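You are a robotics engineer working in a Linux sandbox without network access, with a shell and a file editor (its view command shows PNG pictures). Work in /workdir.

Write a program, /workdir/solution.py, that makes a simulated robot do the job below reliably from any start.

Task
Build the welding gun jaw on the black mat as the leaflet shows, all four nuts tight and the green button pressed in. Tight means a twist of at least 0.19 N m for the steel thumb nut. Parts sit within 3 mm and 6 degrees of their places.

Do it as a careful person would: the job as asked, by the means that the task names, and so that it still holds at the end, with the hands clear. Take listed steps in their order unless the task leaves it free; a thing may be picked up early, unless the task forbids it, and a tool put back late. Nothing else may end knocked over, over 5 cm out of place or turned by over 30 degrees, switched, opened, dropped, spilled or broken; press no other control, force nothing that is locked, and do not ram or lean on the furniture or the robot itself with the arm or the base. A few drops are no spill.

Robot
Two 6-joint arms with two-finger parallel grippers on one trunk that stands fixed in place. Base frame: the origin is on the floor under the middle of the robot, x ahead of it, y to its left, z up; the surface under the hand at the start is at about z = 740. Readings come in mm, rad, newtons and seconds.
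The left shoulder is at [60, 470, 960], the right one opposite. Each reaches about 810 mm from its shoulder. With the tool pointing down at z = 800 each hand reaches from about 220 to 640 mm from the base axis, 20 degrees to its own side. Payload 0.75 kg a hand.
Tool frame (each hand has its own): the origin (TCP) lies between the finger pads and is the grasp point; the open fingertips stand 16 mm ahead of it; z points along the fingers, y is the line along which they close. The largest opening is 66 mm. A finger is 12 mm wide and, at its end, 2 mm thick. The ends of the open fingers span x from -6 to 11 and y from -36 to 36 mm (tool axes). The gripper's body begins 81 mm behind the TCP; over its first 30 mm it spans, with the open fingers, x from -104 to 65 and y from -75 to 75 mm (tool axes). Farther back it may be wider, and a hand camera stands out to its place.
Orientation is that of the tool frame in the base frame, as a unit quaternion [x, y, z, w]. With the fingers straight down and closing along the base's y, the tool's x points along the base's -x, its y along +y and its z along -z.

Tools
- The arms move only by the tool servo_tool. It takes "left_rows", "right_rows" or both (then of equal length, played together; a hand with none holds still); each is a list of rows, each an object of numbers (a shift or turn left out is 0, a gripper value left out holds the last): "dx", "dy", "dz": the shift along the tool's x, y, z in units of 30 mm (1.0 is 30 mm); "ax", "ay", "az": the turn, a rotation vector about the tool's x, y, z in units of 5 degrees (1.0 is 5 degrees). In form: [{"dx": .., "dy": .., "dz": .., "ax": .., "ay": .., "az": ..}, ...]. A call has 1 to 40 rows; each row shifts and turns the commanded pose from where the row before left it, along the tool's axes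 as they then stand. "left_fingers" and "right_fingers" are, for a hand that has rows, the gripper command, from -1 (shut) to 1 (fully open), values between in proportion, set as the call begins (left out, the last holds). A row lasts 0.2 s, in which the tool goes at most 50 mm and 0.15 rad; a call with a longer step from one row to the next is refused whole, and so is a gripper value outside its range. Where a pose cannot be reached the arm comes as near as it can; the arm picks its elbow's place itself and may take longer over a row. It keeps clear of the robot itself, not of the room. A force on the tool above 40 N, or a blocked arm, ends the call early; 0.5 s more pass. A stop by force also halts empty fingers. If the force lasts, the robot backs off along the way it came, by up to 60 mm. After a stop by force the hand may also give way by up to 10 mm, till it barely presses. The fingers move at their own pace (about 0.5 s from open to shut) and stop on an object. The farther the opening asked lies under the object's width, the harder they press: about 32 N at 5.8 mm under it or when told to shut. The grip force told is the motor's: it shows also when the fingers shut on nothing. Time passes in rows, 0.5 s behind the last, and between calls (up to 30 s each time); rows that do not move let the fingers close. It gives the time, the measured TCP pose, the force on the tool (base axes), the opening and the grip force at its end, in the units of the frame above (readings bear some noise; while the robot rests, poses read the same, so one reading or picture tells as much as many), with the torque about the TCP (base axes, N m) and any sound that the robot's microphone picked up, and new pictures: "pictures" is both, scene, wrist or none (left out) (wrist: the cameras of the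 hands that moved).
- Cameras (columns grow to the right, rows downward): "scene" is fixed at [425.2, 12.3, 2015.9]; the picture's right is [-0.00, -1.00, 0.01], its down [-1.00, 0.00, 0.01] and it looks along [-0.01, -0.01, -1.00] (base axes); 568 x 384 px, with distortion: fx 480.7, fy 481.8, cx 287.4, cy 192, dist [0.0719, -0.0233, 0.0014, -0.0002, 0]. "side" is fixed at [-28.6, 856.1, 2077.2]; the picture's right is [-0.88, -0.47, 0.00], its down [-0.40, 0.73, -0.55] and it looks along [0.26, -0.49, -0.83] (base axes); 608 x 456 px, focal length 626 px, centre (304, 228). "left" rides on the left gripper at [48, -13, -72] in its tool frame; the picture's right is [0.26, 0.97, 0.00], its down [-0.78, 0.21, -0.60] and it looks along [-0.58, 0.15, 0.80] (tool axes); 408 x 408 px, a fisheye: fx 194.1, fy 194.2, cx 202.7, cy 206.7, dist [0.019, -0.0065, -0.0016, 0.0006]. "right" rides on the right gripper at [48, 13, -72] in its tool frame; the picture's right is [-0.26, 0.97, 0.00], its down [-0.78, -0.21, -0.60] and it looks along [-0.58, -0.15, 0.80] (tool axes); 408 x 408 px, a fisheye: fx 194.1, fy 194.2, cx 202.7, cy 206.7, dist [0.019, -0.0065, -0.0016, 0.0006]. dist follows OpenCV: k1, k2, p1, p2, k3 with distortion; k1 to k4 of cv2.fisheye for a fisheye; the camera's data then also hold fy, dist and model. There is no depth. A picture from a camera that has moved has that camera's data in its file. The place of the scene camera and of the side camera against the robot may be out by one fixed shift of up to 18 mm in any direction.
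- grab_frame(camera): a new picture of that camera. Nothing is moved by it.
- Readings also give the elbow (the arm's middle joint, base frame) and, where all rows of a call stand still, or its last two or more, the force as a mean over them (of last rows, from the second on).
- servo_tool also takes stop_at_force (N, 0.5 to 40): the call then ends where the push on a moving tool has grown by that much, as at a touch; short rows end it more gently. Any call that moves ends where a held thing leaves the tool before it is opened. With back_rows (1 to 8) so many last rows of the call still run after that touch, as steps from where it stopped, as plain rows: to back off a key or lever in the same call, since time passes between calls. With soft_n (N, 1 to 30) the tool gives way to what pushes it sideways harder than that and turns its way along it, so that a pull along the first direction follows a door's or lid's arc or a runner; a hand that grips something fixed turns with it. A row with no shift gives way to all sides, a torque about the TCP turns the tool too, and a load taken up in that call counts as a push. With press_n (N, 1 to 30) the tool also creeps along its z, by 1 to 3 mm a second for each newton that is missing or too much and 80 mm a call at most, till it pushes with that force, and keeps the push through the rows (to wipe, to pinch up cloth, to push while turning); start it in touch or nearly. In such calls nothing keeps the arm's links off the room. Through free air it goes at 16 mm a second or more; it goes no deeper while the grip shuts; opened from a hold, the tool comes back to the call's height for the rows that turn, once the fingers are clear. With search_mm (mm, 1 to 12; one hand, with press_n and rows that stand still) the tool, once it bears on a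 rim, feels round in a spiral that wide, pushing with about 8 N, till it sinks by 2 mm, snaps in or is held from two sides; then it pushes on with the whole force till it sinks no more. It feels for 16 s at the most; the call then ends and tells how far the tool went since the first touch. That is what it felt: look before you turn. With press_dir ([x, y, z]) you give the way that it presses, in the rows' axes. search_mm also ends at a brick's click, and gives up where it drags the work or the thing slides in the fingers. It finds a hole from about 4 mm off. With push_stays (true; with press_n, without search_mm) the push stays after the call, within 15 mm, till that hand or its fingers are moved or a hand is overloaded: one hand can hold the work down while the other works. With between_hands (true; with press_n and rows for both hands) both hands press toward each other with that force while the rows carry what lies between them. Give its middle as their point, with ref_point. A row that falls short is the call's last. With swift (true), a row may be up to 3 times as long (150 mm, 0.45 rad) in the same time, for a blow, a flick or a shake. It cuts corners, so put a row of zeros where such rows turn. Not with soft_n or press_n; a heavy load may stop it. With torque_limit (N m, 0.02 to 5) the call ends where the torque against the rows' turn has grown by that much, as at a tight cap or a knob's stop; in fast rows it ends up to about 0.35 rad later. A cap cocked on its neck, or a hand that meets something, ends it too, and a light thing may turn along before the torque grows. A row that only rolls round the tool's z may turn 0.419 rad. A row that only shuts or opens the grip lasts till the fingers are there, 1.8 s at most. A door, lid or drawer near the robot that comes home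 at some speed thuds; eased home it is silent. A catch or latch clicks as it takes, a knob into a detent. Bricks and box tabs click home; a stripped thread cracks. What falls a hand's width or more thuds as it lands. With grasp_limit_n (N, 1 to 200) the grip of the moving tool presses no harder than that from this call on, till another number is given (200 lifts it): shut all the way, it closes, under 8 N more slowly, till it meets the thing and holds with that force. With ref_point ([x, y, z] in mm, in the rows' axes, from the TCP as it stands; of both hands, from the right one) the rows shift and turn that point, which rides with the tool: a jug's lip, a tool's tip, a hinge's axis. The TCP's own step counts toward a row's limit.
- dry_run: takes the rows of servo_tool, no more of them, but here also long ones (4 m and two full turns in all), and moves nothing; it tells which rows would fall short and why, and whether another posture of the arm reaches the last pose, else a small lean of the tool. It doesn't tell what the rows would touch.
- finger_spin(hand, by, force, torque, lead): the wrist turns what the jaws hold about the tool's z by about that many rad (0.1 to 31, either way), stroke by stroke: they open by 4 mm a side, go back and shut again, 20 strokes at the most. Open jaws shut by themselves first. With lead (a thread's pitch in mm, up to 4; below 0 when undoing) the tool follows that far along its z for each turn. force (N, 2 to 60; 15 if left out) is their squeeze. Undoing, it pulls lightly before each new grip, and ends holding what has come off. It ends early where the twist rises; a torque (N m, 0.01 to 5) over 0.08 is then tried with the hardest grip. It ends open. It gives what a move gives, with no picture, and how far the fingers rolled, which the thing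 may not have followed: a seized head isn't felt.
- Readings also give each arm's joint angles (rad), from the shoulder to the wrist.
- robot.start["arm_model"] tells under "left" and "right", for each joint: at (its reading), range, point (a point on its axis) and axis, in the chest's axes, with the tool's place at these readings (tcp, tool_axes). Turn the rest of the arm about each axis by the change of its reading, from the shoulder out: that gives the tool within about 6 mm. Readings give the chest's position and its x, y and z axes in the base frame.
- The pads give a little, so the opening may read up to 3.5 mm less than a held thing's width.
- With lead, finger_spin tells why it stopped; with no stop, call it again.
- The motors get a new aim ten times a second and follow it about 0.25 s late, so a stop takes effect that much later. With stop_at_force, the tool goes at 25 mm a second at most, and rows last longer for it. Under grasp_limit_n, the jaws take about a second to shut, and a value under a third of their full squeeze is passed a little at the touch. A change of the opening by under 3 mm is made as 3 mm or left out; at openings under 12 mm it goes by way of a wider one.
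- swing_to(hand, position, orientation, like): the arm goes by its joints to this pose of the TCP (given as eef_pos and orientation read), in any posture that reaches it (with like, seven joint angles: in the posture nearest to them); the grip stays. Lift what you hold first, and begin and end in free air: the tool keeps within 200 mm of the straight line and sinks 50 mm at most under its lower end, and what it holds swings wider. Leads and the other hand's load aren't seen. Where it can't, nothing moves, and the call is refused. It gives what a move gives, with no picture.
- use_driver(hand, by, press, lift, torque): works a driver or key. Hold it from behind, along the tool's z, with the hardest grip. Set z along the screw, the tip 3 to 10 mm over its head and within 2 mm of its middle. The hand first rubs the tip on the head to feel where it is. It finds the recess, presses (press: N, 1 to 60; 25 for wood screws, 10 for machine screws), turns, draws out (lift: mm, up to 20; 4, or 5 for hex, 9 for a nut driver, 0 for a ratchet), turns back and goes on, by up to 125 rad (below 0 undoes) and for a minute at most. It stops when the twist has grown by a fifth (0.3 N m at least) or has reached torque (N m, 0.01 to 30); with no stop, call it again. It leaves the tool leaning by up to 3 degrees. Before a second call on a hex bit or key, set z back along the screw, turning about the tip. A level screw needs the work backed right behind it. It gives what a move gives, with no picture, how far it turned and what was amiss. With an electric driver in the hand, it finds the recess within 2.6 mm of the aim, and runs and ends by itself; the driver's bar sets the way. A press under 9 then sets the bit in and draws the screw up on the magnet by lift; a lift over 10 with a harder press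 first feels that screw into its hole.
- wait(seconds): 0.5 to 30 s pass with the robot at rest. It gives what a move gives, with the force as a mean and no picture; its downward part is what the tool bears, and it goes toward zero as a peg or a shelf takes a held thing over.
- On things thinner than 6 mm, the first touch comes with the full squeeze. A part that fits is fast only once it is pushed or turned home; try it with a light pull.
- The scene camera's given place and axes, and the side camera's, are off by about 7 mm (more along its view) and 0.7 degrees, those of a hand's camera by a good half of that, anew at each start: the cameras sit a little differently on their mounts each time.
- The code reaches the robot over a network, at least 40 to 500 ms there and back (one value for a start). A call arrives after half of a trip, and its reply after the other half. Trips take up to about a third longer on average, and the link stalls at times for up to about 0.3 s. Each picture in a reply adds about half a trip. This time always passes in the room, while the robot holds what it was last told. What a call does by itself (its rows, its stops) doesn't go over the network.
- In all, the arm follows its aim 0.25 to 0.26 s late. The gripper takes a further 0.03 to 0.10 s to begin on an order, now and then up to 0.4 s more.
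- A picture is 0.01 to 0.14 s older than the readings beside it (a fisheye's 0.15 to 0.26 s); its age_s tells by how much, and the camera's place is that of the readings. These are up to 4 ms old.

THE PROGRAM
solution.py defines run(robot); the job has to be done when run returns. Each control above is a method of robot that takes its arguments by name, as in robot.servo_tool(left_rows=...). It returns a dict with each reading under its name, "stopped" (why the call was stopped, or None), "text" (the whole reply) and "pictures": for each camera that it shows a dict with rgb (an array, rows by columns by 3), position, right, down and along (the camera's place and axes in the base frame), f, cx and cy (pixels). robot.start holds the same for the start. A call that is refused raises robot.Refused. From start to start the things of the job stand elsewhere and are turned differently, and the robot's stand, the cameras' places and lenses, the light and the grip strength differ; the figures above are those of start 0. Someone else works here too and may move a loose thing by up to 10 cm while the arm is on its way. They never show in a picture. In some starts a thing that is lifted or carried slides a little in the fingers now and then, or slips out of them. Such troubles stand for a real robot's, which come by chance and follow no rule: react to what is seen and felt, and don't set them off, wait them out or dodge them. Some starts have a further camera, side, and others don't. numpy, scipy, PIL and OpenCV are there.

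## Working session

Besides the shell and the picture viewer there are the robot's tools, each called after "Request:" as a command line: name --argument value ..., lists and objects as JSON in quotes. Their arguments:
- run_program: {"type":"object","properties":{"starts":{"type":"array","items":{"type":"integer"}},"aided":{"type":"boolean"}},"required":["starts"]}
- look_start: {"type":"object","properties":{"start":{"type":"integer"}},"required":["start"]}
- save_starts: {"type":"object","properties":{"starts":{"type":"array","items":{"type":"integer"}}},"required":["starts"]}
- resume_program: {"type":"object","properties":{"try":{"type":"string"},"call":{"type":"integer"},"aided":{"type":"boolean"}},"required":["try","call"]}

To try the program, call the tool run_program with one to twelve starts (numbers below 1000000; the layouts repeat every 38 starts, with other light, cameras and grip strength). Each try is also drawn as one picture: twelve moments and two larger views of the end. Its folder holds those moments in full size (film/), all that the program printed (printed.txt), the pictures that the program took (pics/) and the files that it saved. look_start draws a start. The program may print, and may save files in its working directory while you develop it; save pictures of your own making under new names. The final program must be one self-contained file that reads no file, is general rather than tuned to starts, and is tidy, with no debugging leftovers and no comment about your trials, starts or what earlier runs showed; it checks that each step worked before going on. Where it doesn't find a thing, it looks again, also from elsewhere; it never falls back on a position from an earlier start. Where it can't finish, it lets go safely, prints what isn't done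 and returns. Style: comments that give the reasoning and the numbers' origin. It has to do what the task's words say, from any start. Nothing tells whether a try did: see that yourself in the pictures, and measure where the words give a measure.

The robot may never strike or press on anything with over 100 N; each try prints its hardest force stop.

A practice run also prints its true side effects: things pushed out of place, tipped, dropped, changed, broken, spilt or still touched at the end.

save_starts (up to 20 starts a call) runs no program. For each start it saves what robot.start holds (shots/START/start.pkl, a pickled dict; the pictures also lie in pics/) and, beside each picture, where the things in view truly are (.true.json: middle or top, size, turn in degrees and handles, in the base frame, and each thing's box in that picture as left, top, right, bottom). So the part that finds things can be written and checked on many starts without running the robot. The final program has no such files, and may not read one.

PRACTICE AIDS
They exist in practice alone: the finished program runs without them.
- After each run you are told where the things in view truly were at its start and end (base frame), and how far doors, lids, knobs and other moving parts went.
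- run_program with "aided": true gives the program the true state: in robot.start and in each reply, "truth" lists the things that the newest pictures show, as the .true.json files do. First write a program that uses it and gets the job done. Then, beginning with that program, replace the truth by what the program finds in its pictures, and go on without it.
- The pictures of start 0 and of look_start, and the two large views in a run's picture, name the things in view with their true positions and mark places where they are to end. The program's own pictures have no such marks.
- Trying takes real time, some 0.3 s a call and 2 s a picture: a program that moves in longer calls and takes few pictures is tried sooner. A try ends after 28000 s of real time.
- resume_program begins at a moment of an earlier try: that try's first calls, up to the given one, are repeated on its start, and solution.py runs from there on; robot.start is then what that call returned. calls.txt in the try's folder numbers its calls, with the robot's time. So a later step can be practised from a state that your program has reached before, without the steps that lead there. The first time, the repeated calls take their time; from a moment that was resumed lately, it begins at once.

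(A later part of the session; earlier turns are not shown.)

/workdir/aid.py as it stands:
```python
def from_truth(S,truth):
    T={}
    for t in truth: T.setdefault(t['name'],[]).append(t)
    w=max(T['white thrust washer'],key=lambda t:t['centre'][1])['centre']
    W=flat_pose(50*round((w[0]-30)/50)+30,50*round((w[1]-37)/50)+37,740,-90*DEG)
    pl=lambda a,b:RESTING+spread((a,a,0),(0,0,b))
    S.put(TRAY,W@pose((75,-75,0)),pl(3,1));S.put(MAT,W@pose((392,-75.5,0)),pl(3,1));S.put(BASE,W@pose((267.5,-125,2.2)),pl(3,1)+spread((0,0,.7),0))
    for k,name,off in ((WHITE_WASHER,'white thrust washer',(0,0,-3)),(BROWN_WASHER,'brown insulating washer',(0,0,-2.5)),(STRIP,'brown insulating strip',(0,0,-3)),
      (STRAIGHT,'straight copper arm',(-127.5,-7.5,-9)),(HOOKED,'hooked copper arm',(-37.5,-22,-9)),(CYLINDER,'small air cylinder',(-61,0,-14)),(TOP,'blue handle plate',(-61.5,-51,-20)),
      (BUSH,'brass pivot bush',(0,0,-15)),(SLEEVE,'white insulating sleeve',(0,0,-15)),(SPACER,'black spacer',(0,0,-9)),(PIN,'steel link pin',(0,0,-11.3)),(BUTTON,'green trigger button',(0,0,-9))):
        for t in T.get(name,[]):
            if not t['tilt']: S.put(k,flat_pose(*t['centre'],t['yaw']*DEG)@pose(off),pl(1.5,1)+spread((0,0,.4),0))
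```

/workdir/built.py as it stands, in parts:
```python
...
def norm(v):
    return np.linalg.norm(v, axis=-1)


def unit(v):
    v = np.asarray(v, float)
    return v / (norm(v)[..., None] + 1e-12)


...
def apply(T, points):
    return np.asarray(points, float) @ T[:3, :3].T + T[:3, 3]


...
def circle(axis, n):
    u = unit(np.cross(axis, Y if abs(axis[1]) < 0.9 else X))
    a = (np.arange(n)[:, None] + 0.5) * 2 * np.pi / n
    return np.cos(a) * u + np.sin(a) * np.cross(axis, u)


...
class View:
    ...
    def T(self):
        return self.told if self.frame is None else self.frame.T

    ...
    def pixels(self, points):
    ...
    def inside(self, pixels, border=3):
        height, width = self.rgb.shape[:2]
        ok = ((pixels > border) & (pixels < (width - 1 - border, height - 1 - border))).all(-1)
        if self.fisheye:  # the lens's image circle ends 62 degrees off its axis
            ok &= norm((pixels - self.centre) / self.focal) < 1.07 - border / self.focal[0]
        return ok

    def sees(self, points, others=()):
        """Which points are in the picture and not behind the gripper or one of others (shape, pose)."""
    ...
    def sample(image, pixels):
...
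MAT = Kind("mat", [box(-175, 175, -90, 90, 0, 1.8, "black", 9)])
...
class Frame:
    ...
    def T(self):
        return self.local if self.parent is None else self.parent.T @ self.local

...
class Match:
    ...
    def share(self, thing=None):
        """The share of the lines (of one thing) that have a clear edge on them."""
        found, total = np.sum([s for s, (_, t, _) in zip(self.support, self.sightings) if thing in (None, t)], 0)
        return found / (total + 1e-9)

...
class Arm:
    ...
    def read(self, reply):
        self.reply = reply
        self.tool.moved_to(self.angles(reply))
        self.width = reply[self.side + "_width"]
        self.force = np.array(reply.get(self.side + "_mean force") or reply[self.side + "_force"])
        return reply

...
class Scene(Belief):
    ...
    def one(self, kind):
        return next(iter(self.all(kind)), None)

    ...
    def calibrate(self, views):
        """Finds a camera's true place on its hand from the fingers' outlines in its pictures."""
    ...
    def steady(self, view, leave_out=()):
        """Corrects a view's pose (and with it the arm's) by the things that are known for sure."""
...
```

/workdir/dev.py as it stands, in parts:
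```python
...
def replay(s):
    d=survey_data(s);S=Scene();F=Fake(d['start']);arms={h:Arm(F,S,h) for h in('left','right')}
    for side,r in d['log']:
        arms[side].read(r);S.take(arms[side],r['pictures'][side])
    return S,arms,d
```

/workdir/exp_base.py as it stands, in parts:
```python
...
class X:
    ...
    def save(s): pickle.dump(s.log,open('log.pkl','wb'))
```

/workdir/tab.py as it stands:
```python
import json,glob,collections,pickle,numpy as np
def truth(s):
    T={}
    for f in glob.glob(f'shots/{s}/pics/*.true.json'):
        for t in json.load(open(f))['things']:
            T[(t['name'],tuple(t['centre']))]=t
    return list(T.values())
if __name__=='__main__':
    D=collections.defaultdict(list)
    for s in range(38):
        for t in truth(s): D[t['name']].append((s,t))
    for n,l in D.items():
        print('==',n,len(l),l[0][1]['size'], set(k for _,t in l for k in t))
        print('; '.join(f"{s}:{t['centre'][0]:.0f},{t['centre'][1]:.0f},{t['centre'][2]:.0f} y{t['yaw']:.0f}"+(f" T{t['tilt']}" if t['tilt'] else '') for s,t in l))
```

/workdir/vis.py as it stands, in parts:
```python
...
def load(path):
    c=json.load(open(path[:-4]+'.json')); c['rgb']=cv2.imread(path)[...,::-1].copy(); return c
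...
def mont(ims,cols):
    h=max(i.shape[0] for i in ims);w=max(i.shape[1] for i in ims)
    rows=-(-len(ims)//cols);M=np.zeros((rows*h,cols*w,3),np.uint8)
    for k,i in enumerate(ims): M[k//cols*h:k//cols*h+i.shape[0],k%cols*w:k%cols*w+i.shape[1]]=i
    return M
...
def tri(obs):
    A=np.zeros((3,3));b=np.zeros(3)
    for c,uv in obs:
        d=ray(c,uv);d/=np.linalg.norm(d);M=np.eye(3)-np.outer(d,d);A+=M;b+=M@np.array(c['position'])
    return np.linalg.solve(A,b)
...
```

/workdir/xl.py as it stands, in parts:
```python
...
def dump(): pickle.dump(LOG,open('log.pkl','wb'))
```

View /workdir/v/a.png

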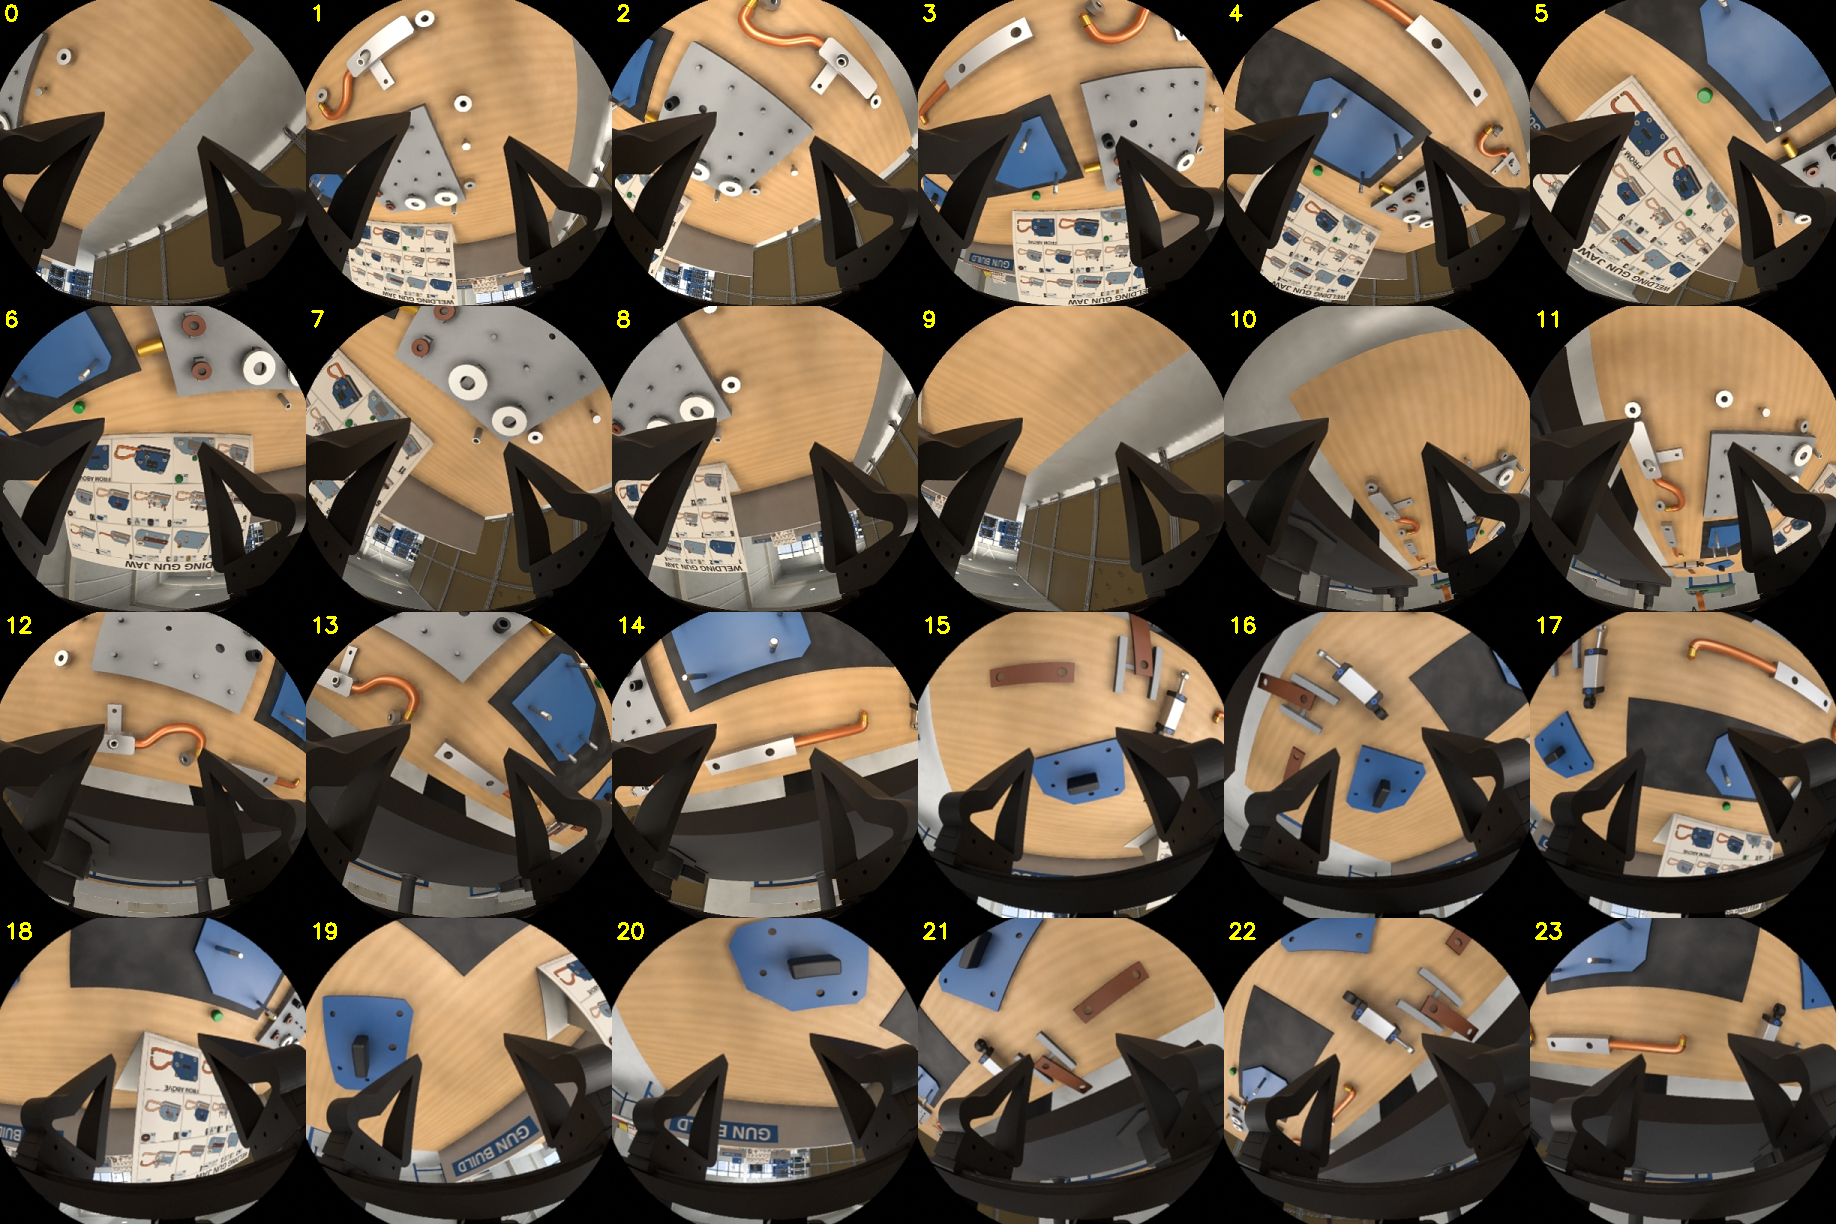

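```bash
cd /workdir; cat > t14.py <<'E'
from dev import *
import tab,collections
exec(open('aid.py').read())
def feat(rgb):
    l=np.log(rgb.astype(np.float32)+8);return np.stack([l[...,0]-l[...,1],l[...,2]-l[...,1],l.mean(-1)],-1)
D=collections.defaultdict(list)
for s in (0,1,2,4,6,7,8,9,10,11):
    S,arms,d=replay(s);from_truth(S,tab.truth(s));t=time.time()
    c=[S.calibrate([v for v in S.views if v.arm is a][:2]) for a in arms.values()]
    ok=[]
    for k in (3,4,2,13,14,12,6,7,5,1,8,11,17,23,16,22,18,21,15,19,20):
        m=S.steady(S.views[k]);ok.append(m and m.share())
        if not m: continue
    W=[]
    for v in S.views:
        if not v.used: continue
        f=feat(v.rgb);g=f[20:200:2,60:350:2].reshape(-1,3);w=g[(g[:,0]>.08)&(g[:,0]<.45)&(g[:,1]<-.15)&(g[:,1]>-.6)&(g[:,2]>4.3)]
        w=np.median(w,0);W.append(w)
        P=np.c_[np.random.rand(300,2)*(300,700)+(350,-400),np.full(300,740)];P=P[norm(P-v.eye)<330]
        oth=[(t.shape,t.T) for t in S.things]
        D['wood'].append(v.sample(f,v.pixels(P[v.sees(P,oth)]))-w)
        for t in S.things:
            P=apply(t.T,t.shape.skin[:,:3]);N=t.shape.skin[:,3:]@t.T[:3,:3].T;k=((N*unit(v.eye-P)).sum(1)>.45)&(norm(P-v.eye)<300)
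            k[k]=v.sees(P[k],oth)
            for p in set(t.shape.paint):
                for up in (0,1):
                    j=k&(t.shape.paint==p)&((N[:,2]>.7)==up)
                    if j.any(): D[(p,t.kind.name,up)].append(v.sample(f,v.pixels(P[j]))-w)
    W=np.array(W);print(s,np.round(c,2),np.round(np.array(ok,float),1),'\n   ',W[:11].mean(0),W[:11].std(0),W[-8:].mean(0),W[-8:].std(0))
    if s in(1,7): pickle.dump([(v.T,v.rgb) for v in S.views],open(f'v/cal{s}.pkl','wb'))
for k in sorted(D,key=str):
    a=np.vstack(D[k])
    if len(a)>60: print(str(k).ljust(40),len(a),*np.percentile(a,[10,50,90],0).T)
E
python3 t14.py
```

```text
0 [0.89 0.87] [0.8 0.8 0.9 0.8 0.9 0.8 0.9 0.8 0.9 0.9 0.8 0.9 0.9 0.9 0.9 1.  0.9 0.9 0.9 1.  0.9] 
    [ 0.28 -0.37  4.88] [0.   0.01 0.04] [ 0.22 -0.35  5.  ] [0.   0.01 0.04]
1 [0.9  0.87] [0.8 0.9 0.9 0.9 0.9 0.8 0.9 0.9 0.9 0.8 0.8 0.9 0.8 0.9 0.9 0.9 0.9 0.9 0.8 0.8 0.9] 
    [ 0.27 -0.37  4.97] [0.   0.01 0.07] [ 0.22 -0.36  4.86] [0.   0.01 0.06]
2 [0.91 0.86] [0.8 0.7 0.9 0.9 0.9 0.9 0.9 0.9 0.9 0.8 0.9 0.8 0.9 0.9 0.9 0.9 0.9 0.9 0.9 0.9 0.9] 
    [ 0.25 -0.33  5.01] [0.   0.01 0.05] [ 0.27 -0.36  5.08] [0.   0.01 0.04]
4 [0.89 0.85] [0.9 0.9 0.9 0.9 0.9 0.9 0.9 0.9 0.9 0.8 0.8 0.9 0.9 1.  0.9 0.9 0.9 0.9 0.9 0.9 0.9] 
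    [ 0.18 -0.26  4.97] [0.   0.01 0.04] [ 0.2  -0.27  5.  ] [0.   0.01 0.03]
6 [0.89 0.87] [0.9 0.9 0.8 0.8 0.8 0.9 0.9 0.9 0.9 0.8 0.8 0.9 0.9 0.9 0.9 0.9 0.9 0.8 0.9 0.9 0.9] 
    [ 0.19 -0.24  5.03] [0.   0.02 0.06] [ 0.19 -0.27  4.97] [0.   0.01 0.03]
7 [0.85 0.9 ] [0.9 0.9 0.9 0.9 1.  0.9 0.9 0.9 0.9 0.8 0.8 0.9 0.8 0.9 0.9 0.9 0.9 0.9 0.9 0.9 0.9] 
    [ 0.23 -0.35  4.99] [0.   0.01 0.06] [ 0.21 -0.32  4.84] [0.   0.01 0.06]
8 [0.89 0.84] [0.8 0.9 0.8 0.9 0.9 0.8 0.9 0.9 0.9 0.8 0.9 0.8 0.8 0.8 0.8 0.8 0.8 0.9 0.8 0.9 0.9] 
    [ 0.23 -0.36  5.06] [0.   0.01 0.04] [ 0.25 -0.37  4.95] [0.   0.01 0.05]
9 [0.9  0.85] [0.9 0.9 0.9 0.9 1.  0.8 0.9 0.9 0.9 0.9 0.9 0.9 0.8 0.9 0.8 0.9 0.9 0.8 0.8 0.9 0.9] 
    [ 0.25 -0.36  4.85] [0.   0.01 0.06] [ 0.23 -0.33  4.9 ] [0.   0.01 0.03]
10 [0.9  0.84] [0.8 0.9 0.9 0.9 0.9 0.9 0.9 0.9 0.9 0.8 1.  0.9 0.9 1.  0.9 0.9 0.9 0.9 0.9 0.9 1. ] 
    [ 0.23 -0.36  4.97] [0.01 0.02 0.05] [ 0.26 -0.39  5.14] [0.   0.01 0.03]
11 [0.91 0.88] [0.9 0.9 0.8 0.9 0.9 0.9 0.9 0.9 0.9 0.9 0.8 0.9 0.8 0.9 0.9 0.9 0.9 0.9 0.9 0.9 0.9] 
    [ 0.23 -0.38  4.94] [0.   0.01 0.06] [ 0.26 -0.36  4.87] [0.   0.01 0.06]
('black', 'air cylinder', 0)             588 [-0.15 -0.01  0.11] [-0.15  0.07  0.27] [-1.85 -1.55 -1.15]
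('black', 'air cylinder', 1)             1302 [-0.2  -0.17 -0.11] [0.2  0.29 0.32] [-1.02 -0.63 -0.39]
('black', 'black spacer', 0)             141 [-0.04  0.05  0.18] [-0.31 -0.03  0.14] [-2.08 -1.78 -1.46]
('black', 'black spacer', 1)             311 [-0.21 -0.14 -0.01] [0.06 0.26 0.33] [-1.44 -1.05 -0.68]
('black', 'handle plate', 0)             391 [-0.53 -0.33 -0.22] [0.42 0.57 0.69] [-2.06 -1.75 -1.41]
('black', 'handle plate', 1)             454 [-0.25 -0.2  -0.16] [0.28 0.32 0.4 ] [-1.11 -0.82 -0.55]
('black', 'mat', 0)                      375 [-0.03 -0.01  0.02] [-0.01  0.03  0.08] [-0.77 -0.53 -0.37]
('black', 'mat', 1)                      7789 [-0.2  -0.18 -0.16] [0.27 0.3  0.33] [-1.08 -0.88 -0.68]
('blue', 'base plate', 0)                602 [-0.81 -0.68 -0.53] [0.68 0.74 0.81] [-2.08 -1.55 -1.12]
('blue', 'base plate', 1)                21117 [-0.65 -0.46 -0.36] [0.54 0.62 0.71] [-0.44 -0.28 -0.05]
('blue', 'handle plate', 0)              281 [-0.4  -0.25 -0.14] [0.36 0.48 0.61] [-1.5  -1.15 -0.94]
('blue', 'handle plate', 1)              8429 [-0.69 -0.53 -0.4 ] [0.57 0.65 0.72] [-0.61 -0.39 -0.15]
('brass', 'brass bush', 0)               371 [0.01 0.18 0.24] [-1.03 -0.8  -0.32] [-1.12 -0.86 -0.62]
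('brass', 'brass bush', 1)               361 [-0.13  0.    0.03] [-0.51 -0.4  -0.17] [-0.27 -0.05  0.28]
('brass', 'hooked arm', 0)               121 [0.05 0.11 0.17] [-0.86 -0.62 -0.19] [-0.88 -0.6  -0.28]
('brass', 'hooked arm', 1)               153 [-0.06  0.01  0.09] [-0.7  -0.45 -0.3 ] [-0.62 -0.09  0.21]
('brass', 'straight arm', 0)             155 [-0.06  0.02  0.17] [-0.68 -0.3   0.03] [-0.77 -0.31  0.24]
('brass', 'straight arm', 1)             179 [-0.08  0.04  0.13] [-0.71 -0.39 -0.03] [-0.64 -0.27  0.19]
('brown', 'brown strip', 0)              184 [0.18 0.26 0.34] [-0.22 -0.12  0.04] [-1.37 -0.99 -0.84]
('brown', 'brown strip', 1)              8009 [0.06 0.16 0.26] [0.   0.11 0.19] [-0.66 -0.42 -0.16]
('brown', 'brown washer', 0)             132 [0.02 0.1  0.17] [0.1  0.16 0.22] [-1.43 -1.16 -0.89]
('brown', 'brown washer', 1)             632 [0.05 0.14 0.24] [0.03 0.15 0.21] [-0.57 -0.4  -0.25]
('copper', 'hooked arm', 0)              892 [0.23 0.37 0.43] [-0.33 -0.24 -0.09] [-0.79 -0.55 -0.15]
('copper', 'hooked arm', 1)              1387 [0.12 0.29 0.37] [-0.27 -0.16 -0.02] [-0.56 -0.15  0.21]
('copper', 'straight arm', 0)            852 [0.26 0.37 0.42] [-0.31 -0.24 -0.14] [-0.78 -0.55 -0.35]
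('copper', 'straight arm', 1)            1382 [0.14 0.31 0.37] [-0.25 -0.18 -0.05] [-0.52 -0.24  0.14]
('green', 'green button', 0)             70 [-0.9  -0.66 -0.24] [-0.6  -0.46 -0.29] [-1.5  -1.27 -0.97]
('green', 'green button', 1)             294 [-1.23 -0.97 -0.67] [-0.4  -0.29 -0.1 ] [-0.77 -0.49 -0.22]
('grey', 'tray', 0)                      1249 [-0.22 -0.12 -0.05] [0.13 0.23 0.32] [-1.23 -0.9  -0.58]
('grey', 'tray', 1)                      21031 [-0.23 -0.22 -0.2 ] [0.3  0.32 0.33] [-0.42  0.03  0.15]
('steel', 'air cylinder', 0)             622 [-0.15 -0.04  0.02] [0.02 0.1  0.25] [-0.63 -0.47 -0.19]
('steel', 'air cylinder', 1)             2698 [-0.24 -0.21 -0.18] [0.27 0.31 0.35] [0.03 0.39 0.6 ]
('steel', 'base plate', 0)               3439 [-0.56 -0.29 -0.17] [0.28 0.48 0.67] [-0.94 -0.61  0.06]
('steel', 'base plate', 1)               3285 [-0.31 -0.21 -0.04] [0.07 0.31 0.45] [-0.45  0.02  0.41]
('steel', 'hooked arm', 0)               341 [-0.09 -0.03  0.01] [0.05 0.12 0.2 ] [-0.69 -0.42 -0.26]
('steel', 'hooked arm', 1)               4365 [-0.22 -0.2  -0.19] [0.28 0.3  0.32] [0.08 0.37 0.6 ]
('steel', 'link pin', 0)                 225 [-0.04  0.03  0.06] [-0.08 -0.02  0.1 ] [-0.72 -0.51 -0.3 ]
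('steel', 'link pin', 1)                 559 [-0.22 -0.19 -0.15] [0.23 0.28 0.31] [0.02 0.3  0.55]
('steel', 'straight arm', 0)             192 [-0.07 -0.02  0.07] [-0.03  0.09  0.16] [-0.75 -0.32 -0.17]
('steel', 'straight arm', 1)             5248 [-0.24 -0.2  -0.19] [0.29 0.31 0.33] [0.16 0.39 0.56]
('white', 'white sleeve', 0)             634 [-0.19 -0.1  -0.03] [0.09 0.19 0.27] [-0.64 -0.29 -0.  ]
('white', 'white sleeve', 1)             649 [-0.2  -0.18 -0.15] [0.23 0.26 0.29] [0.09 0.26 0.4 ]
('white', 'white washer', 0)             99 [-0.2  -0.18 -0.16] [0.25 0.27 0.29] [-0.59 -0.4  -0.16]
('white', 'white washer', 1)             485 [-0.23 -0.21 -0.19] [0.27 0.29 0.32] [0.39 0.47 0.53]
wood                                     5733 [-0.03 -0.    0.02] [-0.04  0.    0.07] [-0.26  0.01  0.14]
```

```bash
cd /workdir; cat > t15.py <<'E'
from dev import *
import tab
exec(open('aid.py').read())
a,b=vis.load('start0/pics/000_scene.png'),vis.load('start0/pics/000_side.png')
print(vis.tri([(a,(534,286)),(b,(476,67))]))
S,arms,d=replay(1);from_truth(S,tab.truth(1))
c=[S.calibrate([v for v in S.views if v.arm is a][:2]) for a in arms.values()]
for k in (3,4,2,13,14,12,6,7,5,1,8,11,17,23,16,22,18,21,15,19,20): S.steady(S.views[k])
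print(S.one(MAT).T[:3,3])
def line(im,v,p,q,col):
    P=np.linspace(p,q,60);px=v.pixels(P)
    for u in px[v.inside(px)]: cv2.circle(im,tuple(np.round(u*1.5).astype(int)),1,col,-1)
ims=[]
for k in (11,12,14,3,5,18):
    v=S.views[k];im=cv2.resize(v.rgb,None,fx=1.5,fy=1.5)
    for z in (833,773): line(im,v,(200,-620,z),(200,620,z),(255,0,255))
    o=np.array([630,-55,740.]);up=np.array([.5,0,.866])*297
    for p,q in((o-Y*210,o+Y*210),(o-Y*210,o-Y*210+up),(o+Y*210,o+Y*210+up),(o-Y*210+up,o+Y*210+up)): line(im,v,p,q,(0,255,0))
    ims.append(im)
vis.save('a',vis.mont(ims,3))
E
python3 t15.py
```

```text
[ 188.77 -595.28  827.42]
[455.17 -54.99 739.89]
```

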